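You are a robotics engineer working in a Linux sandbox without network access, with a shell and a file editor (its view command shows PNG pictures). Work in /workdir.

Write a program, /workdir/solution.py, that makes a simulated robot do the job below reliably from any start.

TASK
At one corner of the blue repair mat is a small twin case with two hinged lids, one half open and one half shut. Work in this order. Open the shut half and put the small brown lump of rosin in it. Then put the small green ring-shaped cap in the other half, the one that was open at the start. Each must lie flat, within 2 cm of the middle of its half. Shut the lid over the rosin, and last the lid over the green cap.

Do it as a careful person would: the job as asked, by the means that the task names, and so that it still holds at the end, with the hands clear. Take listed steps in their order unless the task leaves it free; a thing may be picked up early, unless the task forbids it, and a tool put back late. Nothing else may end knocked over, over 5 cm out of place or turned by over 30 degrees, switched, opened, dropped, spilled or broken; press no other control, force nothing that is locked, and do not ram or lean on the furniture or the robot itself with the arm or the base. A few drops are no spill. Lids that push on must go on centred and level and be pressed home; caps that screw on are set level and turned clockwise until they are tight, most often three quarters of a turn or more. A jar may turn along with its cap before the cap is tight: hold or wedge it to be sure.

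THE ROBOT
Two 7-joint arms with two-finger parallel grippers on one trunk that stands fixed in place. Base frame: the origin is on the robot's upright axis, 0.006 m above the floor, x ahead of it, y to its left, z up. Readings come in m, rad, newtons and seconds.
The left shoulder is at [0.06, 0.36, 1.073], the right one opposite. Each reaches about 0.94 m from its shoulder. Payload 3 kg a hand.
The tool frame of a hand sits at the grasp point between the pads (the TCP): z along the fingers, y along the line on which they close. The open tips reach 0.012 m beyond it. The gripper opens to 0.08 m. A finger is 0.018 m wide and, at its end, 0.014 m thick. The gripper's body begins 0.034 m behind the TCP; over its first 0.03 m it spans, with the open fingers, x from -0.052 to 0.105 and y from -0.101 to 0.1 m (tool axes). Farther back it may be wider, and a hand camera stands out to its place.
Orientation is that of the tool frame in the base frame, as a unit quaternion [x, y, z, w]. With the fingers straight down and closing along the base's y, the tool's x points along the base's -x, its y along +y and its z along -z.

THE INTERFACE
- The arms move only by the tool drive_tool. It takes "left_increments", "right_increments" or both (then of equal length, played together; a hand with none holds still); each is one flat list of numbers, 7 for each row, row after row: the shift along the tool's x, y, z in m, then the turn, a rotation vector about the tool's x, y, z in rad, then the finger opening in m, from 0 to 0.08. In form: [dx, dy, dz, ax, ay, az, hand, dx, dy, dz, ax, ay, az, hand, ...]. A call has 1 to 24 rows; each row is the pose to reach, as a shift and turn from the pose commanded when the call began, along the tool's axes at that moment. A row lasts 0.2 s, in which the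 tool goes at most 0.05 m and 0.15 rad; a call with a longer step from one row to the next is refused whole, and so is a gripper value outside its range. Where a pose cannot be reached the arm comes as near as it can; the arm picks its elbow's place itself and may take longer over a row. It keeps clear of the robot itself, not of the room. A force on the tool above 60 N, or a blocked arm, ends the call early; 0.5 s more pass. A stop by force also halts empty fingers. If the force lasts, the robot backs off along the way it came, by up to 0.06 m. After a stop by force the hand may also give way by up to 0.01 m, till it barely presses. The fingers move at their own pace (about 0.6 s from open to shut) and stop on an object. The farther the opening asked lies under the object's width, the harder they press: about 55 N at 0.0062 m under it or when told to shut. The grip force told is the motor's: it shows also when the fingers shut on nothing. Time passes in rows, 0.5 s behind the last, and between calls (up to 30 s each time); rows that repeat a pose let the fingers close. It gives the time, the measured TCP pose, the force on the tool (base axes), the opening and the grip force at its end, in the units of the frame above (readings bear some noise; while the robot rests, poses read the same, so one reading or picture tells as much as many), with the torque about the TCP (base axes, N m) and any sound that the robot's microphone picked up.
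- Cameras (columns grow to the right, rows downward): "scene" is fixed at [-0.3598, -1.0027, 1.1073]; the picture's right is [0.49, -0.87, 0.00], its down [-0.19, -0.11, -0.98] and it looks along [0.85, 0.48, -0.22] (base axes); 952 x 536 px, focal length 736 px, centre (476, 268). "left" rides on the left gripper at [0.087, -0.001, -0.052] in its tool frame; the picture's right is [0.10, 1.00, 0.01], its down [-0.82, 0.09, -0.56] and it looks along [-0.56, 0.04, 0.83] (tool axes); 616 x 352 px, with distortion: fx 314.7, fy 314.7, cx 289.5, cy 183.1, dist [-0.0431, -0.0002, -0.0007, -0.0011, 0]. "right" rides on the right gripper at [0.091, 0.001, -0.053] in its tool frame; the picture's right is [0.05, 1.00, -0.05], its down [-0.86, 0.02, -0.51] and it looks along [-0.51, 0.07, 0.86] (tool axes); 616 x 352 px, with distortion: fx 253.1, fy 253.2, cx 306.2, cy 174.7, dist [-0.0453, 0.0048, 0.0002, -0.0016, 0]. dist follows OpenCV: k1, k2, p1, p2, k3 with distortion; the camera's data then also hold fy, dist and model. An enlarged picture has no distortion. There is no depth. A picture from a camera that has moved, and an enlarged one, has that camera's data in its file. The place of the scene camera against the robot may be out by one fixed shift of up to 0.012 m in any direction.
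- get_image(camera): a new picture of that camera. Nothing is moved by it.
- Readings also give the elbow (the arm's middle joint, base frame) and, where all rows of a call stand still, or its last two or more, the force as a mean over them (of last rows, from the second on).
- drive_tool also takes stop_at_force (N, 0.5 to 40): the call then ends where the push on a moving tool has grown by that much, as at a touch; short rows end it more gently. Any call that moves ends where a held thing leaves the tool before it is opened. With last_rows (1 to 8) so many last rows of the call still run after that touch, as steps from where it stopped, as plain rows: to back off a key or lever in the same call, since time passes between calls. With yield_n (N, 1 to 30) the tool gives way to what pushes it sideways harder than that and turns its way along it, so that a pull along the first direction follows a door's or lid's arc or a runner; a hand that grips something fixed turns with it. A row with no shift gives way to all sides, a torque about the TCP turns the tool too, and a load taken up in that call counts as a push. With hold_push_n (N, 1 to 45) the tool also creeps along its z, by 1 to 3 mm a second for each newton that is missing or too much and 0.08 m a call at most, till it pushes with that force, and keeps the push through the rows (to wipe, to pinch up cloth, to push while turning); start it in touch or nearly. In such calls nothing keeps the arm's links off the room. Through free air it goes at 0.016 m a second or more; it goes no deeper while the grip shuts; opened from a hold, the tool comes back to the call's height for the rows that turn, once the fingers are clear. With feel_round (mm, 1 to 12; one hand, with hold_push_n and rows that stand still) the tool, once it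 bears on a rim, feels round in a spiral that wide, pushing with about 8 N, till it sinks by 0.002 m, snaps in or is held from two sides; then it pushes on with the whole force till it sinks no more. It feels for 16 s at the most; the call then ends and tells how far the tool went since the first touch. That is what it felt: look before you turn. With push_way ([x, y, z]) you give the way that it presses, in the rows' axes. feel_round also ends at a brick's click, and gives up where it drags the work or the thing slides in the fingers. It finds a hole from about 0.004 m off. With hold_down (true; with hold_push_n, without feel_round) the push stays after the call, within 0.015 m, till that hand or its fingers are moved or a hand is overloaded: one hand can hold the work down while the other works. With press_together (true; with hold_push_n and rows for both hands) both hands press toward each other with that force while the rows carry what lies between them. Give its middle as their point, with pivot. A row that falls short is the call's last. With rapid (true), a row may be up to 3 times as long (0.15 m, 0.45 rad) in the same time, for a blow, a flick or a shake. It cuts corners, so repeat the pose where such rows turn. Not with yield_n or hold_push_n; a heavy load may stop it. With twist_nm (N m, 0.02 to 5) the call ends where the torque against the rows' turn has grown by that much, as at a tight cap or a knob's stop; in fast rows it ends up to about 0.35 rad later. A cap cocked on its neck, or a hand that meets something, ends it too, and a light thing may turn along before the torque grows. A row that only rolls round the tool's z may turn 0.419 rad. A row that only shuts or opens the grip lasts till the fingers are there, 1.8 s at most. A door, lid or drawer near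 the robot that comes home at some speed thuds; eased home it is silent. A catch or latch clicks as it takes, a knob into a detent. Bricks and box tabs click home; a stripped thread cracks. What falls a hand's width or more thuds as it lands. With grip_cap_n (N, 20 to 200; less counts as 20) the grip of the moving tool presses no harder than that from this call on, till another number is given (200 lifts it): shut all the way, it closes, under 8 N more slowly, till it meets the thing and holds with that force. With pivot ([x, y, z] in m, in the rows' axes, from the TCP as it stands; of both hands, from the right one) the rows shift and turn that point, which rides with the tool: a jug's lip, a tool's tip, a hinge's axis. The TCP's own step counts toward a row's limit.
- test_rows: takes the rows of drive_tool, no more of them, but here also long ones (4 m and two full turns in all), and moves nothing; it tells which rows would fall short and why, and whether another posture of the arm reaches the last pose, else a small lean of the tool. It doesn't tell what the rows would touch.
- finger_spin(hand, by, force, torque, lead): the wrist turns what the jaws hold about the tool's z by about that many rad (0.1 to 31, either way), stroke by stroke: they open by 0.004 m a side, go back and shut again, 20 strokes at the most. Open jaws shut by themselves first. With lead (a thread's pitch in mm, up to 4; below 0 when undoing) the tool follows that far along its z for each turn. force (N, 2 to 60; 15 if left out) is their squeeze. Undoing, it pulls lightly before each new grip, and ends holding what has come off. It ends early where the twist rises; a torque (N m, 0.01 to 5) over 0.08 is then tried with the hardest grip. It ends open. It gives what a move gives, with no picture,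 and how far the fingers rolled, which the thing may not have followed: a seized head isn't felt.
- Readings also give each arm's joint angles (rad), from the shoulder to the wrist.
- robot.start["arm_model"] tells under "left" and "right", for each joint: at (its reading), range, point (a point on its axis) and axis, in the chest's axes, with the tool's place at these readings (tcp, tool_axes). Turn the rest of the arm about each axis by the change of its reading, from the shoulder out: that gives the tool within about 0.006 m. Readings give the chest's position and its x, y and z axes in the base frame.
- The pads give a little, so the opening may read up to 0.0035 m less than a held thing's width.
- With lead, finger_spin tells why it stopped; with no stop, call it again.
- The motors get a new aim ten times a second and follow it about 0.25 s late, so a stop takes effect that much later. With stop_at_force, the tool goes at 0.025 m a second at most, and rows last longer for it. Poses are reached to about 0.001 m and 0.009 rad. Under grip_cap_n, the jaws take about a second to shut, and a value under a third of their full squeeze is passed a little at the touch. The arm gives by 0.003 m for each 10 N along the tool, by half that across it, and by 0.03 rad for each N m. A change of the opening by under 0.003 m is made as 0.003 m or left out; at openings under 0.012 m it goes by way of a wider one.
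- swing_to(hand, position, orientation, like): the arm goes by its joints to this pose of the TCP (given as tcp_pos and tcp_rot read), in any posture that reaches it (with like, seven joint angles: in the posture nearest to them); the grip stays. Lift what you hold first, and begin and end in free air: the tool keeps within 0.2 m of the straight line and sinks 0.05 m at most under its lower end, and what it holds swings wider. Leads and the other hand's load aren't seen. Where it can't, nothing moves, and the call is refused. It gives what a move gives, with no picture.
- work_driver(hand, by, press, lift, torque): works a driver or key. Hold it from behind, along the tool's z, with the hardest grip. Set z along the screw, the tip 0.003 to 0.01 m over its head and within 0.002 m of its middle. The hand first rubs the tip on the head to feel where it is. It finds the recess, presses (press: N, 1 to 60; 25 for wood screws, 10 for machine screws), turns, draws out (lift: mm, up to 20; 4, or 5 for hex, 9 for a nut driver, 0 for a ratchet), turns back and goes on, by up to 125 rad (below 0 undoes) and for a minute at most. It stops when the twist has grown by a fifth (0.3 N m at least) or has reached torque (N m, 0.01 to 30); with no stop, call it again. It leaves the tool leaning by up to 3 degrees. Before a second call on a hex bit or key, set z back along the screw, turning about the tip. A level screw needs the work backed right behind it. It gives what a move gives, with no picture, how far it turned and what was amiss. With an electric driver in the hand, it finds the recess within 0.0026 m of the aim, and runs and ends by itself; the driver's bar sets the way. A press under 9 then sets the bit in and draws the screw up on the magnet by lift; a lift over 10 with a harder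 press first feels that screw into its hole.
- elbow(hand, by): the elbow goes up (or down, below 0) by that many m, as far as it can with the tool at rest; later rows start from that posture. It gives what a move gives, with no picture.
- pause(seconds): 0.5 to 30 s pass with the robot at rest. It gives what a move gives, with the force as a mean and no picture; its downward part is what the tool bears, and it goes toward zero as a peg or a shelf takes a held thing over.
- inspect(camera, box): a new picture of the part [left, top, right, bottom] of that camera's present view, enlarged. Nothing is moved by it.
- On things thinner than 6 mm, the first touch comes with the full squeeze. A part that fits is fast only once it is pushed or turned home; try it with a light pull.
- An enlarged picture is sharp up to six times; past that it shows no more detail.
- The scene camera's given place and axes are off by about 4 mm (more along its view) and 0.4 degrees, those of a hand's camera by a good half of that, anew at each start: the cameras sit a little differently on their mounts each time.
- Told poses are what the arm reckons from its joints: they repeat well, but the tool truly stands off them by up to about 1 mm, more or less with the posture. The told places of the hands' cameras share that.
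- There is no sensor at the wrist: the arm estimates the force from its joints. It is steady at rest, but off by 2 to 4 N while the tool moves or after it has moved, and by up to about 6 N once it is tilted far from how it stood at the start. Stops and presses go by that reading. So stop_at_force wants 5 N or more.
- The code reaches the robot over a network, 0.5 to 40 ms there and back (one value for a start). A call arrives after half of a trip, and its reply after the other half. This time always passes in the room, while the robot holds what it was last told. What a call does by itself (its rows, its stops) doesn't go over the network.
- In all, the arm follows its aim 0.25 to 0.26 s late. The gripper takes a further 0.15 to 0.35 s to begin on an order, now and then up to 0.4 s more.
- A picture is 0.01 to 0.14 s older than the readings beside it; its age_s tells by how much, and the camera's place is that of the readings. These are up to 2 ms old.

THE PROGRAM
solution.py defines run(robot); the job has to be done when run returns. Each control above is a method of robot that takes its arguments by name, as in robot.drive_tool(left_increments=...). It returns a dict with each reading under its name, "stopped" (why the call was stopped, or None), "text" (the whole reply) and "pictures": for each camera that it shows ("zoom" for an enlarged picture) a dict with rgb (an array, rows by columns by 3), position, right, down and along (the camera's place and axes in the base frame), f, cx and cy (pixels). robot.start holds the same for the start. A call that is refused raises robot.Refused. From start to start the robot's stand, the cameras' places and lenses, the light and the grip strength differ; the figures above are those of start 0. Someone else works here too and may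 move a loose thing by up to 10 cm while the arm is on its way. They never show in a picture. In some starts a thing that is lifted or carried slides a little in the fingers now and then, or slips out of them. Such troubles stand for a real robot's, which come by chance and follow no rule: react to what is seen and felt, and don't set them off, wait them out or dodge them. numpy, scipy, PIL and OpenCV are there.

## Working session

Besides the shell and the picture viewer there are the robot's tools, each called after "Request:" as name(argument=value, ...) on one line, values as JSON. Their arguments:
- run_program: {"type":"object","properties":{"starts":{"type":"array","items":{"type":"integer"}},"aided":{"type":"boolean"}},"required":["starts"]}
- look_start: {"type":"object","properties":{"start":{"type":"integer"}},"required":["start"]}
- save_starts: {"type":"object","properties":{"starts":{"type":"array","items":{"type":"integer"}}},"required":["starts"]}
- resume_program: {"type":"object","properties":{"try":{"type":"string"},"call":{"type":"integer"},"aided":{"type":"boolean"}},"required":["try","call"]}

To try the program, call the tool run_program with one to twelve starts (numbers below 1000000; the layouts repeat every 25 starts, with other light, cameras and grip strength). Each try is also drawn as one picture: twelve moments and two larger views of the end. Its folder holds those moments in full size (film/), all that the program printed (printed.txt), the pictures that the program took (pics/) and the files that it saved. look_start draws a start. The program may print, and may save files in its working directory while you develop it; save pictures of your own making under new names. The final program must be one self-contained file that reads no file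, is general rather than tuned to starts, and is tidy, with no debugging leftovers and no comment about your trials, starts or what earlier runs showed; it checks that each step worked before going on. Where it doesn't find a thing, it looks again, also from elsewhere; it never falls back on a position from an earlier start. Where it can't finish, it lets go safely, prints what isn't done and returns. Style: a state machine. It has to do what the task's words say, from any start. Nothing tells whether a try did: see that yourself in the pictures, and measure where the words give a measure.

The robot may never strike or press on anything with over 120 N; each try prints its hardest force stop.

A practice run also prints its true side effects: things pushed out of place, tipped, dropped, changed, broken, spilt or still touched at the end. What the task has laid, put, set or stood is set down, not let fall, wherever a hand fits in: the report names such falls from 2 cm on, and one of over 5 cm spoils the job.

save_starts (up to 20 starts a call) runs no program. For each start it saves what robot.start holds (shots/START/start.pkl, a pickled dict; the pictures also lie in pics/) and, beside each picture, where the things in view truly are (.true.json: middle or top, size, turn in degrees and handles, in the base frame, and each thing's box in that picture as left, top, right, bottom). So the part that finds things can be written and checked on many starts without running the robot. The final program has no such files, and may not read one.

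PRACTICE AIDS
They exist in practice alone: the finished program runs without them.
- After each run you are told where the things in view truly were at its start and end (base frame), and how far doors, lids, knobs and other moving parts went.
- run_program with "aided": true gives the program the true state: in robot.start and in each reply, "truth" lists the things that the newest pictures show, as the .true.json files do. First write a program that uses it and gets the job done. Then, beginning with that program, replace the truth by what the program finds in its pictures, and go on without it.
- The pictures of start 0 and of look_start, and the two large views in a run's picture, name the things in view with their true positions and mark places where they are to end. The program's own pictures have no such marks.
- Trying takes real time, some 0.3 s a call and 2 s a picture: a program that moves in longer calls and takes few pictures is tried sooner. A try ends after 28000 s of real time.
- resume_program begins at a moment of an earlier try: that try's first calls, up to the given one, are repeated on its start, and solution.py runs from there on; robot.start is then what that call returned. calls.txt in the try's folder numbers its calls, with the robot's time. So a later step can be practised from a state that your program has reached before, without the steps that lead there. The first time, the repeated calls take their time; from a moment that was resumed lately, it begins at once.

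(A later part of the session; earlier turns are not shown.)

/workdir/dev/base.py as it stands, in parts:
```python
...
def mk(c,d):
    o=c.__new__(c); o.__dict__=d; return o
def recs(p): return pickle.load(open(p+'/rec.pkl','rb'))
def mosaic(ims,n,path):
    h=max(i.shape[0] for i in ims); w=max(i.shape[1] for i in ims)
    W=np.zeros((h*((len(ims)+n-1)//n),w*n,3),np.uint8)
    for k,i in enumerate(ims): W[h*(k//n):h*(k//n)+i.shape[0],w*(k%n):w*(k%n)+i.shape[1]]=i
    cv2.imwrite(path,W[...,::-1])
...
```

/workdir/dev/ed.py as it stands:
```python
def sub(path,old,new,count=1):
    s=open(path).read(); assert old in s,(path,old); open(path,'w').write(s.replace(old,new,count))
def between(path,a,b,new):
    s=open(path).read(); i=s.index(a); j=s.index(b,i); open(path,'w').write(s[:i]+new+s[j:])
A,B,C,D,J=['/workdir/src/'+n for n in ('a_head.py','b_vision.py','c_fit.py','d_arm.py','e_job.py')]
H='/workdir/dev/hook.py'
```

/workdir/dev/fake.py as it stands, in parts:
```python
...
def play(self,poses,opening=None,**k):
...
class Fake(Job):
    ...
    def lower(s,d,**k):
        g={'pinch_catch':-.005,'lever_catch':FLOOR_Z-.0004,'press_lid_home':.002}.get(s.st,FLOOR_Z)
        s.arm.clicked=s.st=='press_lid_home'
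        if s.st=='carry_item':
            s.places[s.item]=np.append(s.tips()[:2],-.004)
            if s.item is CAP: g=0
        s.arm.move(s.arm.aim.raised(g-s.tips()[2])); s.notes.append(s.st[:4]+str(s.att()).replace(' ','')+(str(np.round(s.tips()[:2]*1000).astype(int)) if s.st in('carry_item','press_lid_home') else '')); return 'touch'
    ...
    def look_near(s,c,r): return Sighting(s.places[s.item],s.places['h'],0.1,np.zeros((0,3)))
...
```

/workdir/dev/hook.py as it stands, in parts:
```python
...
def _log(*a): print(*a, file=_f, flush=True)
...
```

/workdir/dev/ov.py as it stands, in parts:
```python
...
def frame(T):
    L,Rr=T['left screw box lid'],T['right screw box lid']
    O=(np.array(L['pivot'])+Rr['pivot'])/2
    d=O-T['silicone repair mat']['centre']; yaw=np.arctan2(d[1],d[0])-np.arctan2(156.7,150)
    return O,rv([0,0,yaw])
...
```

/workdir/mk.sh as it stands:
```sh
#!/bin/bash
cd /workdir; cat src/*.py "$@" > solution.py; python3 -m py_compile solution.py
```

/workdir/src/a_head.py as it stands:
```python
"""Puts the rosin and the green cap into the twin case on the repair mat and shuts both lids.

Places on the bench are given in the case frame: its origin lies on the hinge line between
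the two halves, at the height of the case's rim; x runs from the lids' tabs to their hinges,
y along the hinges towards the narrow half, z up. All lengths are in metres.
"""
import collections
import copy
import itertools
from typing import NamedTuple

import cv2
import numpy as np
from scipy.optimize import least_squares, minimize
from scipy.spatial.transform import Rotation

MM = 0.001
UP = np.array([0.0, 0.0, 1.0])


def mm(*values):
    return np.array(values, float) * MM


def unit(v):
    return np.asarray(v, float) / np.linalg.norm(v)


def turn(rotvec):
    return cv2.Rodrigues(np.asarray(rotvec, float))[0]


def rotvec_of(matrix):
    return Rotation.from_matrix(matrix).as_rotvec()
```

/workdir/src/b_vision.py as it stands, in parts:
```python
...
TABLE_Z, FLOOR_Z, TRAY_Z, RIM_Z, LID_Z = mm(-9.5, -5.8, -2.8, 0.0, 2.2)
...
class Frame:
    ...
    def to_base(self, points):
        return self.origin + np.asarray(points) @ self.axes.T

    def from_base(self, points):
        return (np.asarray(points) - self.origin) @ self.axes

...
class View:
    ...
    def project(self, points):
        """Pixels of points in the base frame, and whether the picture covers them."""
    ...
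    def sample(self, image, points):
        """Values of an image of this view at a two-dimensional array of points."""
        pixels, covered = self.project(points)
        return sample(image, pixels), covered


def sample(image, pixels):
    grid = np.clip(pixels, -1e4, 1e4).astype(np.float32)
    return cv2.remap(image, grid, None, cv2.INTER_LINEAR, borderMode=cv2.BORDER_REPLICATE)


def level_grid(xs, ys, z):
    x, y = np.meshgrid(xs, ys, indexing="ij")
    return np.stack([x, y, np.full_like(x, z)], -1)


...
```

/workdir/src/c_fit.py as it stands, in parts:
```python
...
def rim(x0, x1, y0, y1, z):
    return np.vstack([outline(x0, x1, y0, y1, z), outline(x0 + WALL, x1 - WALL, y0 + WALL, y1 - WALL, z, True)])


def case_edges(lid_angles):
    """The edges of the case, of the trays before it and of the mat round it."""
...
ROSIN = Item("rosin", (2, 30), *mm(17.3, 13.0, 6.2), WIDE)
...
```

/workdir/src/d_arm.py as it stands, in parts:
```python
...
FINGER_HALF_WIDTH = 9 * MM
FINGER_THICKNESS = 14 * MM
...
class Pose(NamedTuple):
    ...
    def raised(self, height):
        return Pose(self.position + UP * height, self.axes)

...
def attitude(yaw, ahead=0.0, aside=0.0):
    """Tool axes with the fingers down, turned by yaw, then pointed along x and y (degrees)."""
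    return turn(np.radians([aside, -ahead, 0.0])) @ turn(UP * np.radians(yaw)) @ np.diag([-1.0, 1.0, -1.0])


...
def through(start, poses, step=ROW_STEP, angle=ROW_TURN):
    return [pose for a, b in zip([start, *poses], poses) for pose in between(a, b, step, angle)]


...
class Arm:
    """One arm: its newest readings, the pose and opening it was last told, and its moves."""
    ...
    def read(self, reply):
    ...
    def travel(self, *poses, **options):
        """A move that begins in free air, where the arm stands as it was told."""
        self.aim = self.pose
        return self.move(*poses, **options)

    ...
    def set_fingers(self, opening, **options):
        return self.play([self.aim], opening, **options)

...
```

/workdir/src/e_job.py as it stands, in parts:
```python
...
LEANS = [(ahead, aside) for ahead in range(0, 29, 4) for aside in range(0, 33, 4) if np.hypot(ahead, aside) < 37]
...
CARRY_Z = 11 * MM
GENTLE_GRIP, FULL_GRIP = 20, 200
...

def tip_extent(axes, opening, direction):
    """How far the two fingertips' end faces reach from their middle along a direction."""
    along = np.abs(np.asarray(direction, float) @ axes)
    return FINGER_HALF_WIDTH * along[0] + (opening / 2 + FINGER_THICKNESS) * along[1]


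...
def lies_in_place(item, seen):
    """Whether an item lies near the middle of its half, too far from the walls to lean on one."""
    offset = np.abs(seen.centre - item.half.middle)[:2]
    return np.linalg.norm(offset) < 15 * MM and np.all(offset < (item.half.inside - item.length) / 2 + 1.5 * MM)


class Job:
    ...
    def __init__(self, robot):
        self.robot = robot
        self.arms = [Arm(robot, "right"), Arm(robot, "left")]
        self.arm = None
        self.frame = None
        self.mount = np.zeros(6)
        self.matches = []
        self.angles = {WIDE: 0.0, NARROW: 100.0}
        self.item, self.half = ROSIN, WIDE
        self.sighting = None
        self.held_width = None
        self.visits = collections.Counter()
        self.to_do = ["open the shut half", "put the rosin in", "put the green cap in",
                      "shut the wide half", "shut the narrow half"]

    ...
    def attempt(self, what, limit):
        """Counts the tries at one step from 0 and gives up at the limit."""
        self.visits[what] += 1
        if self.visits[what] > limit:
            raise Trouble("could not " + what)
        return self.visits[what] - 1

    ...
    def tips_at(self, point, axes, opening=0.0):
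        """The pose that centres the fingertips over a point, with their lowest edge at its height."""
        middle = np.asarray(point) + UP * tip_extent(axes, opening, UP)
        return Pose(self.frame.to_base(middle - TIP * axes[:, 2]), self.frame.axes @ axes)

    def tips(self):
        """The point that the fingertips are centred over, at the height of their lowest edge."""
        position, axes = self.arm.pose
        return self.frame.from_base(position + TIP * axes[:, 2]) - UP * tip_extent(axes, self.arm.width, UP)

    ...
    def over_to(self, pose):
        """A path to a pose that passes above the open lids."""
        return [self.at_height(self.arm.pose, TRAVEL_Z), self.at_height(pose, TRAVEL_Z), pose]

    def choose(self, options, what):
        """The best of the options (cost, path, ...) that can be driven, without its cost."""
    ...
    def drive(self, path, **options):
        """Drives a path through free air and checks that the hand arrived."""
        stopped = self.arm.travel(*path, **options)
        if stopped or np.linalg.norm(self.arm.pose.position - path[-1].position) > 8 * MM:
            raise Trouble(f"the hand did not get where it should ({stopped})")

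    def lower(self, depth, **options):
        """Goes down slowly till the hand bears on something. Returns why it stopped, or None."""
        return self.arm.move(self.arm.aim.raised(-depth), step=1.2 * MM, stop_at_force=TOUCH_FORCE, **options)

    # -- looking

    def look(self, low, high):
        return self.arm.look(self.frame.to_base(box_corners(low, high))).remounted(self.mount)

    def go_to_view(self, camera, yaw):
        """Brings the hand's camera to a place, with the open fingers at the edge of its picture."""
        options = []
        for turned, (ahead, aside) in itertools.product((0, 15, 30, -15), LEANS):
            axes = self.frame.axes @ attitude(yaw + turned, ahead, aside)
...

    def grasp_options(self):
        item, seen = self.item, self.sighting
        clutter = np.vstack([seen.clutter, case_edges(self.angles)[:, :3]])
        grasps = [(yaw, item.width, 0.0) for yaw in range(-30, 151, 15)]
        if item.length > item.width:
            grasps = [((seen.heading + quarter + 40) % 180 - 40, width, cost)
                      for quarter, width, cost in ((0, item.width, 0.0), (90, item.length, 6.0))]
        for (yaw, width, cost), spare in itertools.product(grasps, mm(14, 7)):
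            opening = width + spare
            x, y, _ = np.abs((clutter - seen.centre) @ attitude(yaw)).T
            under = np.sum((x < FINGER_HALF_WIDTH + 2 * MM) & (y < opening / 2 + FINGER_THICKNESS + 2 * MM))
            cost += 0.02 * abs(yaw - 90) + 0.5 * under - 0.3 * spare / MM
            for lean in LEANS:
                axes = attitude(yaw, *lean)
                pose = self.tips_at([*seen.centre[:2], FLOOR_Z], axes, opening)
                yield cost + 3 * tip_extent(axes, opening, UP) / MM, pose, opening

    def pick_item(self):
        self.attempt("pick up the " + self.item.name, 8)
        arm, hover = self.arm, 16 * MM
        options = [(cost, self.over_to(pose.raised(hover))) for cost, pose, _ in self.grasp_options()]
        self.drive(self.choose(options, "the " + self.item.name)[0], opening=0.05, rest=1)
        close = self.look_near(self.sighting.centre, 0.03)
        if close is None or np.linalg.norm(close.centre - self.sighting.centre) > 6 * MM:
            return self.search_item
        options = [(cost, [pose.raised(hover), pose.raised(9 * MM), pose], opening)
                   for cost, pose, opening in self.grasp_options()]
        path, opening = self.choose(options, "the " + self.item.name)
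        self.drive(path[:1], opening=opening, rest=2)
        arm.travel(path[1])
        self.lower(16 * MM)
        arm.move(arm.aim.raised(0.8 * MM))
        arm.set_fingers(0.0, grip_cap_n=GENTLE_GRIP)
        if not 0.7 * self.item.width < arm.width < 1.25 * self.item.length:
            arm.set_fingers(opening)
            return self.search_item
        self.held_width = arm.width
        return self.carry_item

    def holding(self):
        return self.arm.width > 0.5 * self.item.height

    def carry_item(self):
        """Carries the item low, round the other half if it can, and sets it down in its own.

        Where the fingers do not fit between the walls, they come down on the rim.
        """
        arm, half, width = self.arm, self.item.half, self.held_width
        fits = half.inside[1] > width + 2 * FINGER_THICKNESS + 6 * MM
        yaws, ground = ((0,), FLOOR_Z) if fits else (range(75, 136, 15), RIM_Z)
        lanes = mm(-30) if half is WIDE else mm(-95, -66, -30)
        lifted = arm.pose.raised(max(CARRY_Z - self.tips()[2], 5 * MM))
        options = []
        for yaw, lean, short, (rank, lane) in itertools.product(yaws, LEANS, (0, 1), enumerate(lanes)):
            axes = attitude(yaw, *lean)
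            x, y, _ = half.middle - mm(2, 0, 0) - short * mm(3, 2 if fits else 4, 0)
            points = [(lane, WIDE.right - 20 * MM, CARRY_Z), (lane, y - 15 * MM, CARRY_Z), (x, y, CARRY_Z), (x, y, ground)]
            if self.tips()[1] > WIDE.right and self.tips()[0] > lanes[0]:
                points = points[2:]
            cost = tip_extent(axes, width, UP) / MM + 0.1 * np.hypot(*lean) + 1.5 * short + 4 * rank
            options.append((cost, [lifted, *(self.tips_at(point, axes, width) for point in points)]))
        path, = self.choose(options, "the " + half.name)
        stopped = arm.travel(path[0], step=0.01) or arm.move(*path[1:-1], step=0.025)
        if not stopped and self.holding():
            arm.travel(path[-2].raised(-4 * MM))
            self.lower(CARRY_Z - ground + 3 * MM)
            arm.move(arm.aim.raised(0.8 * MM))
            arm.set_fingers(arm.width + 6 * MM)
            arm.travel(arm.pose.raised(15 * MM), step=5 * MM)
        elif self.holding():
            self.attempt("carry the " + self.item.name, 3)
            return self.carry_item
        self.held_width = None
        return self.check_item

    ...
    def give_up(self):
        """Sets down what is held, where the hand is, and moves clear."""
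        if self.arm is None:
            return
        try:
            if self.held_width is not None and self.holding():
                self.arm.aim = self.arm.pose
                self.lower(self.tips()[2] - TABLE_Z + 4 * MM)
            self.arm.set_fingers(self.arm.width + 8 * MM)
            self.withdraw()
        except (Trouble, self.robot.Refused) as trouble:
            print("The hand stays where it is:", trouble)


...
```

```bash
cd /workdir && ./lg 015_start11 next_item | sed 's/ q4 [0-9.]*//; s/ M \[[^]]*\]//' | grep -v "^ match" | awk '/STATE carry_item/{p=1} /STATE swing/{exit} p' | cut -c1-190; grep -h "left the tool" runs/01[2-5]*/out.txt | wc -l; for d in runs/01[2-5]* runs/029*; do awk -v d=$d '/^STATE/{s=$2} s=="carry_item"&&/ w[0-9.]+ g(1|2)[0-9]/{match($0,/ w[0-9.]+/); printf "%s", substr($0,RSTART,RLENGTH)} END{print " " d}' $d/out.txt | sed 's/ w/ /g'; done
```

```text
STATE carry_item t 122.6
 t124.2 n2 tips [-212.5 -85.3 10.5] att [90.2 0.1 -0.] w13.5 g19 F [0.5 -0.4 -0.7] 
 t127.3 n12 tips [-25.8 25. 11.] att [90.1 7.6 4.1] w0.0 g0 F [0.6 -1.3 0.2] row 12: the held thing left the tool; the commanded
STATE check_item t 127.3
 t129.1 n6 tips [-41. -20.4 74.] att [99.8 0.2 0.2] w79.8 g0 F [1.6 -0.3 0.2] 
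 lid wide half 104.0 true 107.3
 lid narrow half 100.0 true 105.2
 item green cap [(([-32.5, 23.9]), 77, 0.2)] true (([-32.9, 23.6, -3.8]), 68, 0)
STATE next_item t 129.1
 item rosin [(([-27.1, -26.]), -179, 0.36), (([5.2, -57.3]), 45, 0.72)] true (([-26.9, -26.6, -2.8]), 175, 0)
8
 10.6 10.6 10.6 10.6 10.6 12.9 12.9 12.9 12.9 12.9 runs/012_start0
 12.2 12.2 12.2 12.4 12.4 13.0 13.0 13.0 13.0 13.0 runs/012_start1
 runs/012_start4
 10.5 10.5 10.5 10.5 10.5 runs/012_start6
 11.3 11.3 11.3 11.3 11.3 13.5 13.3 13.3 13.3 13.3 runs/013_start10
 12.8 12.8 12.8 12.8 12.8 13.0 13.0 13.0 13.0 13.0 runs/013_start12
 10.6 10.6 10.6 10.6 10.6 13.6 13.6 13.6 13.6 13.6 runs/013_start3
 12.4 12.4 12.4 12.4 12.4 13.0 13.0 13.0 13.0 13.0 runs/013_start4
 10.6 10.6 10.6 10.5 10.5 13.3 13.3 13.3 13.3 13.3 runs/013_start6
 11.9 11.9 11.9 11.9 11.9 13.7 13.7 13.7 13.7 13.7 runs/013_start8
 12.5 12.5 12.5 12.8 12.8 13.3 13.3 13.3 13.3 13.3 runs/014_start12
 10.9 11.1 11.1 10.9 10.9 13.3 13.3 13.3 13.3 13.3 runs/014_start13
 11.0 11.0 11.0 11.0 11.0 13.4 13.4 13.4 13.4 13.4 runs/014_start2
 12.2 12.2 12.2 12.2 12.2 13.0 13.0 13.0 13.0 13.0 runs/014_start26
 10.6 10.6 10.6 10.4 10.4 13.5 13.5 13.5 13.5 13.5 runs/014_start31
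 11.9 11.9 11.9 11.9 11.9 13.7 13.7 13.7 13.7 13.7 runs/014_start8
 11.0 11.2 11.2 11.2 11.2 13.5 runs/015_start11
 runs/015_start14
 runs/015_start29
 runs/015_start5
 10.9 10.9 10.9 10.6 10.6 13.4 13.4 13.4 13.4 13.4 runs/015_start7
 12.2 12.2 12.2 12.2 12.2 13.7 13.7 13.7 13.7 13.7 runs/015_start9
 12.7 12.7 12.7 12.7 12.7 13.2 13.2 13.2 13.2 13.2 runs/029_start14
 12.5 12.3 12.3 12.3 12.3 13.1 13.1 13.0 13.0 13.0 runs/029_start29
 11.8 11.8 11.8 11.8 11.8 13.3 13.3 13.3 13.3 13.3 runs/029_start5
```

```bash
cd /workdir && python3 - <<'EOF'
exec(open('dev/ed.py').read())
sub(J,'''    # -- looking
''','''    def touch_down(self, lowest):
        """Brings the fingertips just above what lies under them, but not below a height."""
        if self.lower(self.tips()[2] - lowest):
            self.arm.move(self.arm.aim.raised(0.8 * MM))

    # -- looking
''')
between(J,'    def grasp_options(self):','    def holding(self):','''    def grasp_options(self):
        """Yields costs and grasps. The fingers stay above a wall that they could clamp or jam in."""
        item, seen = self.item, self.sighting
        walls = case_edges(self.angles)[:, :3]
        clutter = np.vstack([walls, seen.clutter])
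        ways = [(yaw, item.width, 0.0) for yaw in range(-30, 151, 15)]
        if item.length > item.width:
            ways = [((seen.heading + quarter + 40) % 180 - 40, width, cost)
                    for quarter, width, cost in ((0, item.width, 0.0), (90, item.length, 6.0))]
        for (yaw, width, cost), spare, offset in itertools.product(ways, mm(14, 7), mm(0, -5, 5)):
            opening, middle = width + spare, seen.centre + offset * attitude(yaw)[:, 0]
            x, y, _ = np.abs((clutter - middle) @ attitude(yaw)).T
            under = (x < FINGER_HALF_WIDTH + 2 * MM) & (y < opening / 2 + FINGER_THICKNESS + 2 * MM)
            lowest = np.max(walls[under[:len(walls)], 2] + 0.5 * MM, initial=TABLE_Z - 3 * MM)
            cost += 0.02 * abs(yaw - 90) + 0.5 * under.sum()
            cost += (0.6 * abs(offset) - 0.3 * spare + 4 * max(0.0, lowest - FLOOR_Z)) / MM
            for lean in LEANS:
                axes = attitude(yaw, *lean)
                pose = self.tips_at([*middle[:2], FLOOR_Z], axes, opening)
                yield cost + 3 * tip_extent(axes, opening, UP) / MM, Grasp(pose, opening, offset, lowest)

    def pick_item(self):
        self.attempt("pick up the " + self.item.name, 8)
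        arm, hover = self.arm, 16 * MM
        options = [(cost, self.over_to(grasp.pose.raised(hover))) for cost, grasp in self.grasp_options()]
        self.drive(self.choose(options, "the " + self.item.name)[0], opening=0.05, rest=1)
        close = self.look_near(self.sighting.centre, 0.03)
        if close is None or np.linalg.norm(close.centre - self.sighting.centre) > 6 * MM:
            return self.search_item
        options = [(cost, [grasp.pose.raised(height) for height in (hover, 9 * MM, 0.0)], grasp)
                   for cost, grasp in self.grasp_options()]
        path, grasp = self.choose(options, "the " + self.item.name)
        self.drive(path[:1], opening=grasp.opening, rest=2)
        arm.travel(path[1])
        self.touch_down(grasp.lowest)
        arm.set_fingers(0.0, grip_cap_n=GENTLE_GRIP)
        if not 0.7 * self.item.width < arm.width < 1.25 * self.item.length:
            arm.set_fingers(grasp.opening)
            return self.search_item
        self.grasp = grasp
        return self.carry_item

''')
sub(J,'''        return self.arm.width > 0.5 * self.item.height''','''        return self.grasp is not None and self.arm.width > 0.5 * self.item.height''')
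sub(J,"Where the fingers do not fit between the walls, they come down on the rim.","Where the fingers have no room to open between the walls, they stop just above the rim.")
sub(J,"arm, half, width = self.arm, self.item.half, self.held_width","arm, half, width = self.arm, self.item.half, self.arm.width")
sub(J,"(range(75, 136, 15), RIM_Z)","(range(75, 136, 15), RIM_Z + 0.7 * MM)")
sub(J,"x, y, _ = half.middle - mm(2, 0, 0) - short * mm(3, 2 if fits else 4, 0)","x, y, _ = half.middle + self.grasp.offset * axes[:, 0] - mm(2, 0, 0) - short * mm(3, 2 if fits else 4, 0)")
sub(J,'''            self.lower(CARRY_Z - ground + 3 * MM)
            arm.move(arm.aim.raised(0.8 * MM))
''','''            self.touch_down(ground - 6 * MM if fits else ground)
''')
sub(J,"        self.held_width = None\n        return self.check_item","        self.grasp = None\n        return self.check_item")
sub(J,"        self.held_width = None\n","        self.grasp = None\n")
sub(J,"if self.held_width is not None and self.holding():","if self.holding():")
sub(J,'''def tip_extent(''','''class Grasp(NamedTuple):
    """A way to take an item: the offset is along the tool's x, lowest is the fingertips' limit."""
    pose: Pose
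    opening: float
    offset: float
    lowest: float


def tip_extent(''')
sub(J,"np.linalg.norm(offset) < 15 * MM","np.linalg.norm(offset) < 17 * MM")
EOF
cat > dev/y2.py <<'EOF'

# lets the item go part way along the first carry
_DROPS = {}
def _which(j):
    z = j.frame.origin
    return int(abs(j.robot.start['right_tcp_pos'][0] * 1e4 + j.robot.start['left_tcp_pos'][1] * 1e4))
_move = Arm.move
def move(arm, *poses, **k):
    j = _S['job']
    if k.get('step') == 0.025 and j.grasp is not None and j.item not in _DROPS:
        rng = np.random.default_rng(_which(j) + len(_DROPS))
        rows = through(arm.aim, poses, 0.004, 0.13)
        n = len(rows) - int(rng.uniform(4, 22 if j.item is ROSIN else 42))
        _DROPS[j.item] = n
        arm.play(rows[:n][::-1][::2][::-1] if False else rows[:n])
        arm.set_fingers(arm.width + 0.006); arm.set_fingers(0.0)
        _log('DROPPED', j.item.name, j.tips() * 1000)
        return 'dropped'
    return _move(arm, *poses, **k)
Arm.move = move
EOF
./mk.sh dev/hook.py dev/y2.py; time OMP_NUM_THREADS=1 python3 dev/fake.py "[0,4,6,12]" "[0,2]" q
```

```text
8 done
real	0m32.945s
user	0m59.630s
sys	0m0.469s
```

Request:
run_program(starts=[30,27,28,32,33], aided=true)

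```text
start 30: the program ran to its end; ended at 135 s after 109 calls; force stops 0; side effects: none; picture: runs/030_start30/film.png
truly, at the start (base frame, m): right screw box lid middle [0.82, -0.237, 0.783], turned to -0.0 degrees (shut 0.0, open 110.0); rosin lump middle [0.698, -0.193, 0.779], turned -133.0 degrees; silicone repair mat middle [0.639, -0.249, 0.778], turned -132.0 degrees; green tube cap middle [0.643, -0.151, 0.777], turned -122.0 degrees; left screw box lid middle [0.879, -0.218, 0.804], turned to 110.0 degrees (shut 0.0, open 110.0); alcohol bottle cap middle [0.784, -0.046, 0.952], turned -43.0 degrees; yellow-capped screwdriver middle [0.429, -0.33, 0.78], turned 159.0 degrees; green screwdriver middle [0.461, -0.371, 0.78], turned 162.0 degrees; bamboo toothbrush middle [0.465, -0.36, 0.783], turned -15.0 degrees; nozzle cap middle [0.66, -0.502, 0.889], turned 179.0 degrees; long paper cutting middle [0.433, -0.446, 0.774], its own corners [[0.43, -0.407, 0.772], [0.416, -0.481, 0.776], [0.427, -0.479, 0.775], [0.448, -0.422, 0.773]], 100% lying open; plastic pry sheet middle [0.388, -0.441, 0.776], its own corners [[0.39, -0.408, 0.776], [0.356, -0.441, 0.776], [0.405, -0.482, 0.776], [0.43, -0.443, 0.776]], 100% lying open; curved paper cutting middle [0.346, -0.401, 0.775], its own corners [[0.333, -0.39, 0.775], [0.328, -0.393, 0.775], [0.357, -0.419, 0.775], [0.365, -0.406, 0.775]], 100% lying open; old phone battery middle [0.513, -0.272, 0.781], turned -136.0 degrees; mouse wheel middle [0.347, -0.506, 0.794], turned to -0.0 degrees (shut 0.0, open 360.0); laptop's Fn key middle [0.612, -0.548, 0.846], slid to -0.0 (shut 0.0, open 0.002)
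truly, at the end (base frame, m): right screw box lid middle [0.842, -0.256, 0.805], turned to 106.3 degrees (shut 0.0, open 110.0); rosin lump middle [0.775, -0.267, 0.776], turned 133.0 degrees; silicone repair mat middle [0.639, -0.249, 0.778], turned -132.0 degrees; green tube cap middle [0.642, -0.151, 0.777], turned -122.0 degrees; left screw box lid middle [0.879, -0.217, 0.804], turned to 110.0 degrees (shut 0.0, open 110.0); alcohol bottle cap middle [0.784, -0.046, 0.952], turned -43.0 degrees; spare logic board middle [0.78, -0.216, 0.777], turned -130.0 degrees; phone back cover middle [0.724, -0.122, 0.779], turned -132.0 degrees; camera module middle [0.792, -0.195, 0.777], turned 57.0 degrees; SIM tray middle [0.723, -0.101, 0.778], turned -144.0 degrees; alcohol bottle middle [0.784, -0.046, 0.862], turned -43.0 degrees; spare charging board middle [0.815, -0.173, 0.777], turned -155.0 degrees; opened phone middle [0.521, -0.264, 0.781], turned -136.0 degrees; board cover plate middle [0.826, -0.15, 0.779], turned -139.0 degrees; old phone battery middle [0.513, -0.272, 0.781], turned -136.0 degrees; toothpick middle [0.63, -0.427, 0.776], turned -47.0 degrees
truly, parts that move: right screw box lid turns from 0 (shut) to 110 (open) degrees: -0 at the start, -0 to 106.3 on the way, 106.3 at the end; left screw box lid turns from 0 (shut) to 110 (open) degrees: 110 at the start, 110 to 110 on the way, 110 at the end; mouse wheel turns from 0 (shut) to 360 (open) degrees: -0 at the start, -0 to -0 on the way, -0 at the end; laptop's Fn key slides from 0 (shut) to 2 (open) mm: -0 at the start, -0 to -0 on the way, -0 at the end; laptop's Ctrl key slides from 0 (shut) to 2 (open) mm: -0 at the start, -0 to -0 on the way, -0 at the end; left desk drawer slides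 from 0 (shut) to 310 (open) mm: 0 at the start, 0 to 0 on the way, 0 at the end
Stopped: could not find the rosin
Not done: put the rosin in; put the green cap in; shut the wide half; shut the narrow half

start 27: the program ran to its end; ended at 130 s after 104 calls; force stops 0; side effects: none; picture: runs/030_start27/film.png
truly, at the start (base frame, m): right screw box lid middle [0.798, -0.33, 0.783], turned to -0.0 degrees (shut 0.0, open 110.0); rosin lump middle [0.677, -0.284, 0.779], turned -134.0 degrees; silicone repair mat middle [0.617, -0.34, 0.779], turned -133.0 degrees; green tube cap middle [0.616, -0.238, 0.778], turned -145.0 degrees; left screw box lid middle [0.856, -0.31, 0.805], turned to 106.0 degrees (shut 0.0, open 110.0); nozzle cap middle [0.635, -0.593, 0.89], turned 178.0 degrees; laptop's Fn key middle [0.585, -0.637, 0.846], slid to -0.0 (shut 0.0, open 0.002); laptop's Ctrl key middle [0.6, -0.622, 0.846], slid to -0.0 (shut 0.0, open 0.002); laptop's Home key middle [0.571, -0.653, 0.846], slid to -0.0 (shut 0.0, open 0.002); laptop's Alt key middle [0.555, -0.668, 0.846], slid to -0.0 (shut 0.0, open 0.002); laptop's Shift key middle [0.604, -0.646, 0.854], slid to -0.0 (shut 0.0, open 0.002); laptop's Z key middle [0.58, -0.671, 0.854], slid to -0.0 (shut 0.0, open 0.002); laptop's X key middle [0.564, -0.687, 0.854], slid to -0.0 (shut 0.0, open 0.002); laptop's Caps key middle [0.621, -0.656, 0.863], slid to -0.0 (shut 0.0, open 0.002); laptop's A key middle [0.601, -0.677, 0.863], slid to -0.0 (shut 0.0, open 0.002); laptop's S key middle [0.586, -0.692, 0.863], slid to -0.0 (shut 0.0, open 0.002)
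truly, at the end (base frame, m): right screw box lid middle [0.82, -0.35, 0.805], turned to 106.2 degrees (shut 0.0, open 110.0); rosin lump middle [0.752, -0.357, 0.776], turned 141.0 degrees; silicone repair mat middle [0.617, -0.34, 0.779], turned -133.0 degrees; green tube cap middle [0.616, -0.238, 0.778], turned -145.0 degrees; left screw box lid middle [0.856, -0.31, 0.805], turned to 106.0 degrees (shut 0.0, open 110.0); alcohol bottle cap middle [0.767, -0.14, 0.952], turned -40.0 degrees; spare logic board middle [0.759, -0.309, 0.777], turned -131.0 degrees; phone back cover middle [0.703, -0.214, 0.78], turned -133.0 degrees; camera module middle [0.771, -0.288, 0.778], turned 56.0 degrees; SIM tray middle [0.704, -0.193, 0.778], turned -145.0 degrees; spare charging board middle [0.795, -0.267, 0.778], turned -156.0 degrees; alcohol bottle middle [0.767, -0.14, 0.863], turned -40.0 degrees; board cover plate middle [0.805, -0.243, 0.78], turned -140.0 degrees; opened phone middle [0.499, -0.353, 0.781], turned -137.0 degrees; old phone battery middle [0.491, -0.36, 0.781], turned -137.0 degrees; antenna board middle [0.591, -0.519, 0.778], turned -41.0 degrees
truly, parts that move: right screw box lid turns from 0 (shut) to 110 (open) degrees: -0 at the start, -0 to 106.2 on the way, 106.2 at the end; left screw box lid turns from 0 (shut) to 110 (open) degrees: 106 at the start, 106 to 106 on the way, 106 at the end; laptop's Fn key slides from 0 (shut) to 2 (open) mm: -0 at the start, -0 to -0 on the way, -0 at the end; laptop's Ctrl key slides from 0 (shut) to 2 (open) mm: -0 at the start, -0 to -0 on the way, -0 at the end; laptop's Home key slides from 0 (shut) to 2 (open) mm: -0 at the start, -0 to -0 on the way, -0 at the end; laptop's Alt key slides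 from 0 (shut) to 2 (open) mm: -0 at the start, -0 to -0 on the way, -0 at the end; laptop's Shift key slides from 0 (shut) to 2 (open) mm: -0 at the start, -0 to -0 on the way, -0 at the end; laptop's Z key slides from 0 (shut) to 2 (open) mm: -0 at the start, -0 to -0 on the way, -0 at the end
Stopped: could not find the rosin
Not done: put the rosin in; put the green cap in; shut the wide half; shut the narrow half

start 28: the program ran to its end; ended at 261 s after 179 calls; force stops 0; side effects: none; picture: runs/030_start28/film.png
truly, at the start (base frame, m): right screw box lid middle [0.451, -0.803, 0.793], turned to -0.0 degrees (shut 0.0, open 110.0); rosin lump middle [0.394, -0.686, 0.789], turned -177.0 degrees; silicone repair mat middle [0.313, -0.685, 0.789], turned -176.0 degrees; green tube cap middle [0.377, -0.619, 0.788], turned 2.0 degrees; left screw box lid middle [0.507, -0.83, 0.815], turned to 110.0 degrees (shut 0.0, open 110.0); alcohol bottle cap middle [0.559, -0.638, 0.963], turned -81.0 degrees; alcohol bottle middle [0.559, -0.638, 0.873], turned -81.0 degrees; SIM tray middle [0.477, -0.639, 0.788], turned 172.0 degrees; phone back cover middle [0.462, -0.654, 0.79], turned -177.0 degrees; opened phone middle [0.218, -0.614, 0.792], turned 180.0 degrees; old phone battery middle [0.207, -0.614, 0.792], turned 180.0 degrees
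truly, at the end (base frame, m): right screw box lid middle [0.46, -0.829, 0.816], turned to 104.0 degrees (shut 0.0, open 110.0); rosin lump middle [0.438, -0.793, 0.789], turned 91.0 degrees; silicone repair mat middle [0.317, -0.685, 0.789], turned -175.0 degrees; green tube cap middle [0.38, -0.618, 0.788], turned 4.0 degrees; left screw box lid middle [0.514, -0.826, 0.815], turned to 110.0 degrees (shut 0.0, open 110.0); alcohol bottle cap middle [0.559, -0.638, 0.963], turned -81.0 degrees; spare logic board middle [0.441, -0.759, 0.788], turned -174.0 degrees; phone back cover middle [0.465, -0.652, 0.79], turned -176.0 degrees; camera module middle [0.464, -0.752, 0.788], turned 13.0 degrees; SIM tray middle [0.478, -0.637, 0.788], turned 172.0 degrees; alcohol bottle middle [0.559, -0.638, 0.873], turned -81.0 degrees; spare charging board middle [0.496, -0.752, 0.788], turned 162.0 degrees; board cover plate middle [0.52, -0.742, 0.79], turned 177.0 degrees; opened phone middle [0.22, -0.615, 0.792], turned -179.0 degrees; old phone battery middle [0.209, -0.615, 0.792], turned -179.0 degrees; nozzle cap middle [0.152, -0.882, 0.9], turned 135.0 degrees
truly, parts that move: right screw box lid turns from 0 (shut) to 110 (open) degrees: -0 at the start, -0 to 104 on the way, 104 at the end; left screw box lid turns from 0 (shut) to 110 (open) degrees: 110 at the start, 110 to 110 on the way, 110 at the end; left desk drawer slides from 0 (shut) to 310 (open) mm: 0 at the start, 0 to 0 on the way, 0 at the end
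Stopped: could not pick up the rosin
Not done: put the rosin in; put the green cap in; shut the wide half; shut the narrow half

start 32: the program ran to its end; ended at 219 s after 166 calls; force stops 0; side effects: rosin lump tipped; picture: runs/030_start32/film.png
truly, at the start (base frame, m): right screw box lid middle [0.855, -0.278, 0.782], turned to -0.0 degrees (shut 0.0, open 110.0); rosin lump middle [0.734, -0.232, 0.778], turned -134.0 degrees; silicone repair mat middle [0.674, -0.287, 0.778], turned -133.0 degrees; green tube cap middle [0.676, -0.186, 0.777], turned 39.0 degrees; left screw box lid middle [0.915, -0.26, 0.804], turned to 110.0 degrees (shut 0.0, open 110.0); yellow-capped screwdriver middle [0.462, -0.365, 0.78], turned 158.0 degrees; old phone battery middle [0.548, -0.308, 0.781], turned -137.0 degrees; bamboo toothbrush middle [0.498, -0.395, 0.783], turned -16.0 degrees; green screwdriver middle [0.494, -0.406, 0.779], turned 161.0 degrees; opened phone middle [0.556, -0.3, 0.781], turned -137.0 degrees; curved paper cutting middle [0.379, -0.434, 0.775], its own corners [[0.365, -0.423, 0.775], [0.361, -0.426, 0.775], [0.389, -0.452, 0.775], [0.398, -0.44, 0.775]], 100% lying open; long paper cutting middle [0.465, -0.481, 0.774], its own corners [[0.462, -0.442, 0.772], [0.447, -0.515, 0.775], [0.458, -0.513, 0.775], [0.48, -0.457, 0.772]], 100% lying open; plastic pry sheet middle [0.42, -0.474, 0.775], its own corners [[0.423, -0.442, 0.775], [0.388, -0.474, 0.775], [0.436, -0.516, 0.775], [0.462, -0.477, 0.775]], 100% lying open; front camera module middle [0.591, -0.462, 0.777], turned -84.0 degrees; SIM card middle [0.597, -0.477, 0.776], turned -112.0 degrees; nozzle cap middle [0.691, -0.541, 0.889], turned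 178.0 degrees
truly, at the end (base frame, m): right screw box lid middle [0.875, -0.298, 0.805], turned to 105.5 degrees (shut 0.0, open 110.0); rosin lump middle [0.814, -0.314, 0.775], turned 143.0 degrees; silicone repair mat middle [0.672, -0.287, 0.778], turned -133.0 degrees; green tube cap middle [0.674, -0.186, 0.777], turned 39.0 degrees; left screw box lid middle [0.912, -0.26, 0.804], turned to 110.0 degrees (shut 0.0, open 110.0); alcohol bottle cap middle [0.826, -0.089, 0.952], turned -39.0 degrees; spare logic board middle [0.814, -0.257, 0.777], turned -131.0 degrees; phone back cover middle [0.757, -0.159, 0.779], turned -133.0 degrees; camera module middle [0.826, -0.237, 0.777], turned 56.0 degrees; SIM tray middle [0.76, -0.138, 0.777], turned -146.0 degrees; alcohol bottle middle [0.826, -0.089, 0.862], turned -39.0 degrees; spare charging board middle [0.85, -0.215, 0.777], turned -156.0 degrees; opened phone middle [0.554, -0.3, 0.781], turned -137.0 degrees; board cover plate middle [0.861, -0.192, 0.779], turned -140.0 degrees; old phone battery middle [0.546, -0.307, 0.781], turned -137.0 degrees; nozzle cap middle [0.691, -0.541, 0.889], turned 178.0 degrees
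truly, parts that move: right screw box lid turns from 0 (shut) to 110 (open) degrees: -0 at the start, -0 to 105.5 on the way, 105.5 at the end; left screw box lid turns from 0 (shut) to 110 (open) degrees: 110 at the start, 110 to 110 on the way, 110 at the end; left desk drawer slides from 0 (shut) to 310 (open) mm: 0 at the start, 0 to 0 on the way, 0 at the end
Stopped: could not pick up the rosin
Not done: put the rosin in; put the green cap in; shut the wide half; shut the narrow half

start 33: the program ran to its end; ended at 144 s after 113 calls; force stops 0; side effects: none; picture: runs/030_start33/film.png
truly, at the start (base frame, m): right screw box lid middle [0.846, 0.396, 0.798], turned to -0.0 degrees (shut 0.0, open 110.0); rosin lump middle [0.725, 0.35, 0.793], turned -93.0 degrees; silicone repair mat middle [0.717, 0.269, 0.793], turned -91.0 degrees; green tube cap middle [0.651, 0.342, 0.792], turned 90.0 degrees; left screw box lid middle [0.879, 0.449, 0.819], turned to 110.0 degrees (shut 0.0, open 110.0); alcohol bottle cap middle [0.691, 0.52, 0.967], turned -14.0 degrees; yellow-capped screwdriver middle [0.609, 0.071, 0.795], turned -161.0 degrees; bamboo toothbrush middle [0.655, 0.072, 0.798], turned 26.0 degrees; green screwdriver middle [0.66, 0.062, 0.795], turned -157.0 degrees; curved paper cutting middle [0.592, -0.036, 0.79], its own corners [[0.575, -0.037, 0.79], [0.573, -0.041, 0.79], [0.611, -0.042, 0.79], [0.61, -0.028, 0.79]], 100% lying open; old phone battery middle [0.635, 0.171, 0.796], turned -96.0 degrees; plastic pry sheet middle [0.649, -0.039, 0.791], its own corners [[0.63, -0.013, 0.791], [0.625, -0.06, 0.791], [0.689, -0.06, 0.791], [0.683, -0.014, 0.791]], 100% lying open; opened phone middle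 [0.636, 0.182, 0.796], turned -96.0 degrees; long paper cutting middle [0.687, -0.014, 0.789], its own corners [[0.659, 0.013, 0.787], [0.697, -0.052, 0.791], [0.704, -0.043, 0.79], [0.683, 0.014, 0.788]], 100% lying open; mouse wheel middle [0.66, -0.115, 0.809], turned to -0.0 degrees (shut 0.0, open 360.0); computer mouse middle [0.635, -0.116, 0.806], turned -89.0 degrees
truly, at the end (base frame, m): right screw box lid middle [0.875, 0.396, 0.82], turned to 105.3 degrees (shut 0.0, open 110.0); rosin lump middle [0.828, 0.344, 0.79], turned -153.0 degrees; silicone repair mat middle [0.716, 0.27, 0.793], turned -91.0 degrees; green tube cap middle [0.65, 0.343, 0.792], turned 90.0 degrees; left screw box lid middle [0.878, 0.45, 0.819], turned to 110.0 degrees (shut 0.0, open 110.0); alcohol bottle cap middle [0.691, 0.52, 0.967], turned -14.0 degrees; spare logic board middle [0.802, 0.387, 0.792], turned -90.0 degrees; phone back cover middle [0.698, 0.422, 0.794], turned -92.0 degrees; camera module middle [0.798, 0.41, 0.792], turned 97.0 degrees; SIM tray middle [0.684, 0.437, 0.793], turned -104.0 degrees; alcohol bottle middle [0.691, 0.52, 0.877], turned -14.0 degrees; spare charging board middle [0.801, 0.442, 0.792], turned -115.0 degrees; opened phone middle [0.636, 0.182, 0.796], turned -96.0 degrees; board cover plate middle [0.794, 0.467, 0.794], turned -99.0 degrees; chip middle [0.729, 0.156, 0.791], turned -93.0 degrees; old phone battery middle [0.634, 0.171, 0.796], turned -96.0 degrees
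truly, parts that move: right screw box lid turns from 0 (shut) to 110 (open) degrees: -0 at the start, -0 to 105.3 on the way, 105.3 at the end; left screw box lid turns from 0 (shut) to 110 (open) degrees: 110 at the start, 110 to 110 on the way, 110 at the end; mouse wheel turns from 0 (shut) to 360 (open) degrees: -0 at the start, -0 to -0 on the way, -0 at the end; left desk drawer slides from 0 (shut) to 310 (open) mm: 0 at the start, 0 to 0 on the way, 0 at the end
Stopped: could not find the rosin
Not done: put the rosin in; put the green cap in; shut the wide half; shut the narrow half
```

```bash
cd /workdir && for s in 30 27 33; do echo == $s; ./lg 030_start$s DROPPED | grep "item \|DROP" | grep -v STATE | head -5 | cut -c1-200; done; for s in 28 32; do echo == $s; ./lg 030_start$s DROPPED | sed 's/ q4 [0-9.]*//; s/ M \[[^]]*\]//; s/ F \[[^]]*\]//' | grep -v "match\|half" | head -22 | cut -c1-170; done
```

```text
== 30
DROPPED rosin [-37.6 -78.1 10.7]
 item rosin [(([5.5, -57.6]), 46, 0.82)] true (([-36. , -80.2, -6.3]), 175, 0)
 item rosin [] true (([-36. , -80.2, -6.3]), 175, 0)
 item rosin [(([-109.8, -1.8]), 53, 0.99), (([-59.9, -233.9]), 84, 1.02), (([-246.5, -212.8]), 59, 1.05)] true (([-36. , -80.2, -6.3]), 175, 0)
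 item rosin [] true (([-36. , -80.2, -6.3]), 175, 0)
== 27
DROPPED rosin [-38.1 -77.4 10.5]
 item rosin [(([5.3, -57.7]), -139, 0.82)] true (([-38.8, -77.7, -5.6]), 183, 0)
 item rosin [(([-110.7, -1.9]), 65, 1.12), (([-250.6, 9.3]), 102, 1.22)] true (([-38.8, -77.7, -5.6]), 183, 0)
 item rosin [] true (([-38.8, -77.7, -5.6]), 183, 0)
 item rosin [] true (([-38.8, -77.7, -5.6]), 183, 0)
== 33
DROPPED rosin [-41.5 -78.2 10.7]
 item rosin [(([5.2, -57.5]), -140, 0.95)] true (([-39.1, -80.3, -6.5]), -151, 0)
 item rosin [(([13.7, -53.5]), -140, 1.07), (([-111. , -3.6]), 67, 1.3)] true (([-39.1, -80.3, -6.5]), -151, 0)
 item rosin [(([12.9, -52.9]), 50, 1.23)] true (([-39.1, -80.3, -6.5]), -151, 0)
 item rosin [] true (([-39.1, -80.3, -6.5]), -151, 0)
== 28
DROPPED rosin [-30.1 -46.3 11.3]
STATE check_item t 114.5
 t118.6 n18 tips [-40.2 -16.1 80.9] att [99.7 -0.2 0.3] w80.0 g0 lid 104.0 (-3 7 0) 
 item rosin [(([-31.5, -46.]), -179, 0.37)] true (([-31.8, -46.4, -3.8]), 176, 0)
STATE measure_item t 118.6
 t120.5 n5 tips [-37.1 -18.5 95.] att [89.9 0.2 0.2] w80.0 g0 lid 104.0 (-3 7 0) 
 item rosin [(([-31.8, -46.3]), 178, 0.37)] true (([-31.8, -46.4, -3.8]), 176, 0)
STATE pick_item t 120.5
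 t126.3 n17 tips [-31.7 -46.3 10.3] att [-1.5 -0.2 0.] w49.9 g0 lid 104.0 (-3 7 0) 
 item rosin [(([-31.6, -46.6]), -177, 0.42)] true (([-31.8, -46.4, -3.8]), 176, 0)
 t127.5 n3 tips [-31.9 -46.8 10.4] att [-2. 0.2 -0.1] w34.7 g0 lid 104.0 (-3 7 0) 
 t128.3 n1 tips [-32.1 -45.9 3.2] att [-1.9 -0.1 -0.1] w28.9 g0 lid 104.0 (-3 7 0) 
 t129.4 n3 tips [-31.4 -45.9 -0.] att [-2. -0.1 -0.1] w26.1 g0 lid 104.0 (-3 7 0) 
 t131.7 n1 tips [-31.4 -45.9 0.2] att [-2. -0.1 -0.1] w0.0 g11 lid 104.0 (-3 7 0) 
 t132.9 n1 tips [-31.4 -45.9 0.2] att [-2. -0.1 -0.1] w26.9 g0 lid 104.0 (-3 7 0) 
STATE search_item t 132.9
 t136.8 n17 tips [-75.2 -58.8 115.2] att [90.2 -0.1 0.2] w79.6 g0 lid 104.0 (-3 7 0) 
 item rosin [(([-31.9, -46.2]), 177, 0.61), (([-110.9, -5.6]), 66, 1.17)] true (([-31.8, -46.4, -3.8]), 176, 0)
 item rosin [(([-31.9, -46.1]), 180, 0.35)] true (([-31.8, -46.4, -3.8]), 176, 0)
STATE measure_item t 136.8
 t138.7 n5 tips [-36.4 -18.8 95.] att [90.2 0.2 -0.4] w79.6 g0 lid 104.0 (-3 7 0) 
 item rosin [(([-31.2, -45.8]), -178, 0.37)] true (([-31.8, -46.4, -3.8]), 176, 0)
== 32
DROPPED rosin [-29.5 -57.7 10.1]
STATE check_item t 106.6
 t110.8 n18 tips [-38.9 -21.1 78.9] att [100.2 -0.1 0.1] w79.8 g0 lid 105.5 (-2 -2 0) 
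 item rosin [(([5.3, -57.6]), -138, 0.84)] true (([-27.4, -79.7, -6.6]), 186, 180)
STATE search_item t 110.8
 t112.8 n5 tips [-72.6 -64.3 113.8] att [90. 0. 0.] w79.8 g0 lid 105.5 (-2 -2 0) 
 item rosin [(([-62. , -34.5]), 179, 0.48), (([-68.1, 15.2]), 56, 0.56)] true (([-27.4, -79.7, -6.6]), 186, 180)
 item rosin [(([-62.4, -34.]), -178, 0.42)] true (([-27.4, -79.7, -6.6]), 186, 180)
 item rosin [(([-67.9, 14.9]), 59, 0.86)] true (([-27.4, -79.7, -6.6]), 186, 180)
STATE measure_item t 112.8
 t114.8 n5 tips [-65.5 -24. 93.5] att [90.1 0. 0.] w79.8 g0 lid 105.5 (-2 -2 0) 
 item rosin [(([-62.7, -33.6]), -178, 0.6)] true (([-27.4, -79.7, -6.6]), 186, 180)
STATE pick_item t 114.8
 t117.6 n5 tips [-62.7 -28.5 10.3] att [92.4 0.1 -0.] w49.8 g0 lid 105.5 (-2 -2 0) 
 item rosin [(([-62.7, -33.6]), 179, 0.58)] true (([-27.4, -79.7, -6.6]), 186, 180)
 t119.1 n4 tips [-63.4 -29. 10.] att [92.1 8.2 -0.] w30.0 g0 lid 105.5 (-2 -2 0) 
 t119.8 n1 tips [-62.6 -28.1 2.6] att [92.7 7.8 -0.2] w24.1 g0 lid 105.5 (-2 -2 0) 
 t120.8 n2 tips [-62.3 -27.8 2.] att [92.7 7.8 -0.2] w24.1 g0 lid 105.5 (-2 -2 0) 
 t122.3 n1 tips [-62.9 -28.5 2.4] att [92.7 8. -0.] w0.0 g24 lid 105.5 (-2 -2 0) 
 t123.5 n1 tips [-62.6 -28.1 1.] att [92.7 8. -0.] w24.1 g0 lid 105.5 (-2 -2 0) 
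STATE search_item t 123.5
 t126.1 n10 tips [-172.9 -194.2 158.8] att [89.8 0.1 -0.] w80.1 g0 lid 105.5 (-2 -2 0) 
```

```bash
cd /workdir && cat dev/i3.py dev/base.py
```

```text
exec(open('dev/base.py').read().replace("exec(SRC)","""SRC=SRC.replace("            clutter = grid[covered","            DBG.append((centre*1000,length*1000,width*1000,misfit))\\n            clutter = grid[covered")
exec(SRC)"""))
rows=[]
for p in sys.argv[2:]:
  for n,r in enumerate(recs(p)):
    if r[0]!='item' or not r[6]: continue
    v=mk(View,r[1]); f=mk(Frame,r[2]); t=r[6]; c=f.from_base(t['centre']); it=ROSIN if r[3]=='rosin' else CAP
    DBG.clear(); s=(find_item(v,f,it,r[4],r[5]) or [None])[0]; ray=c-f.from_base(v.position)
    d=sorted([d for d in DBG if np.linalg.norm(d[0]-c*1000)<8],key=lambda d:d[3]); o=sorted([d for d in DBG if np.linalg.norm(d[0]-c*1000)>=8],key=lambda d:d[3])
    sl=np.degrees(np.arccos(-unit(ray)[2])); wide=r[5][0]-r[4][0]>0.2
    ok=s and np.linalg.norm(s.centre-c)<0.008
    if ok: rows.append((it is ROSIN,0 if wide else 1 if sl<30 else 2,*((s.centre-c)[:2]*1000),(s.heading-t['yaw']+np.degrees(f.yaw)+90)%180-90,d[0][1]/t['size'][0]/1000,d[0][2]/t['size'][1]/1000,s.misfit,o[0][3] if o else 3))
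    if sys.argv[1]=='v' or (not ok and v.project(np.array(t['centre']))[1]):
        print(p[5:],n,r[3],'wide'*int(wide),'slant %.0f'%sl,c*1000,s and ((s.centre-c)[:2]*1000),d and '%.1f %.1f %.2f'%d[0][1:],'other',o and (o[0][0][:2],round(float(o[0][3]),2)))
R=np.array(rows); np.set_printoptions(precision=2)
for a in (1,0):
  for k in range(3):
    x=R[(R[:,0]==a)&(R[:,1]==k)][:,2:]
    if len(x): print(['cap','rosin'][a],['wide','top','slant'][k],len(x),'mean',x.mean(0)[:6],'sd',x.std(0)[:5],'worst %.2f other %.2f'%(x[:,5].max(),x[:,6].min()))
import pickle,sys,numpy as np,cv2,glob
SRC=open('/workdir/src/a_head.py').read()+open('/workdir/src/b_vision.py').read()+open('/workdir/src/c_fit.py').read()
SRC=SRC.replace("    return angles[score.argmax()] if","    DBG[:]=[angles,score]\n    return angles[score.argmax()] if")
DBG=[]
exec(SRC)
np.set_printoptions(precision=1,suppress=True,linewidth=200)
def mk(c,d):
    o=c.__new__(c); o.__dict__=d; return o
def recs(p): return pickle.load(open(p+'/rec.pkl','rb'))
def mosaic(ims,n,path):
    h=max(i.shape[0] for i in ims); w=max(i.shape[1] for i in ims)
    W=np.zeros((h*((len(ims)+n-1)//n),w*n,3),np.uint8)
    for k,i in enumerate(ims): W[h*(k//n):h*(k//n)+i.shape[0],w*(k%n):w*(k%n)+i.shape[1]]=i
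    cv2.imwrite(path,W[...,::-1])
def crop(v,f,pts,sets,k=3):
    px=v.project(f.to_base(pts))[0]; lo=np.maximum(px.min(0)-12,0).astype(int); hi=(px.max(0)+12).astype(int)
    im=cv2.resize(v.rgb[lo[1]:hi[1],lo[0]:hi[0]],None,fx=k,fy=k,interpolation=cv2.INTER_CUBIC)
    for P,c in sets:
        for q in v.project(f.to_base(P))[0]:
            cv2.circle(im,tuple(((q-lo+0.5)*k-0.5).round().astype(int).tolist()),1,c,-1)
    return im
```

```bash
cd /workdir && cat > dev/w1.py <<'EOF'
exec(open('dev/base.py').read())
ims=[]
for s in (30,27,33,32):
    R=[r for r in recs('runs/030_start%d'%s) if r[0]=='item' and r[6]]
    k=0
    for r in R:
        v=mk(View,r[1]); f=mk(Frame,r[2]); c=f.from_base(r[6]['centre'])
        if c[0]<-0.1 or not v.project(np.array(r[6]['centre']))[1]: continue
        g=level_grid(np.arange(-130,20,.5)*MM,np.arange(-110,50,.5)*MM,-0.004)
        ims.append(v.sample(v.rgb,f.to_base(g))[0][::-1,::-1]); k+=1
        if k==4: break
    while k<4: ims.append(ims[-1]*0); k+=1
mosaic(ims,4,'m1.png')
EOF
python3 dev/w1.py
```

```text
(no output)
```

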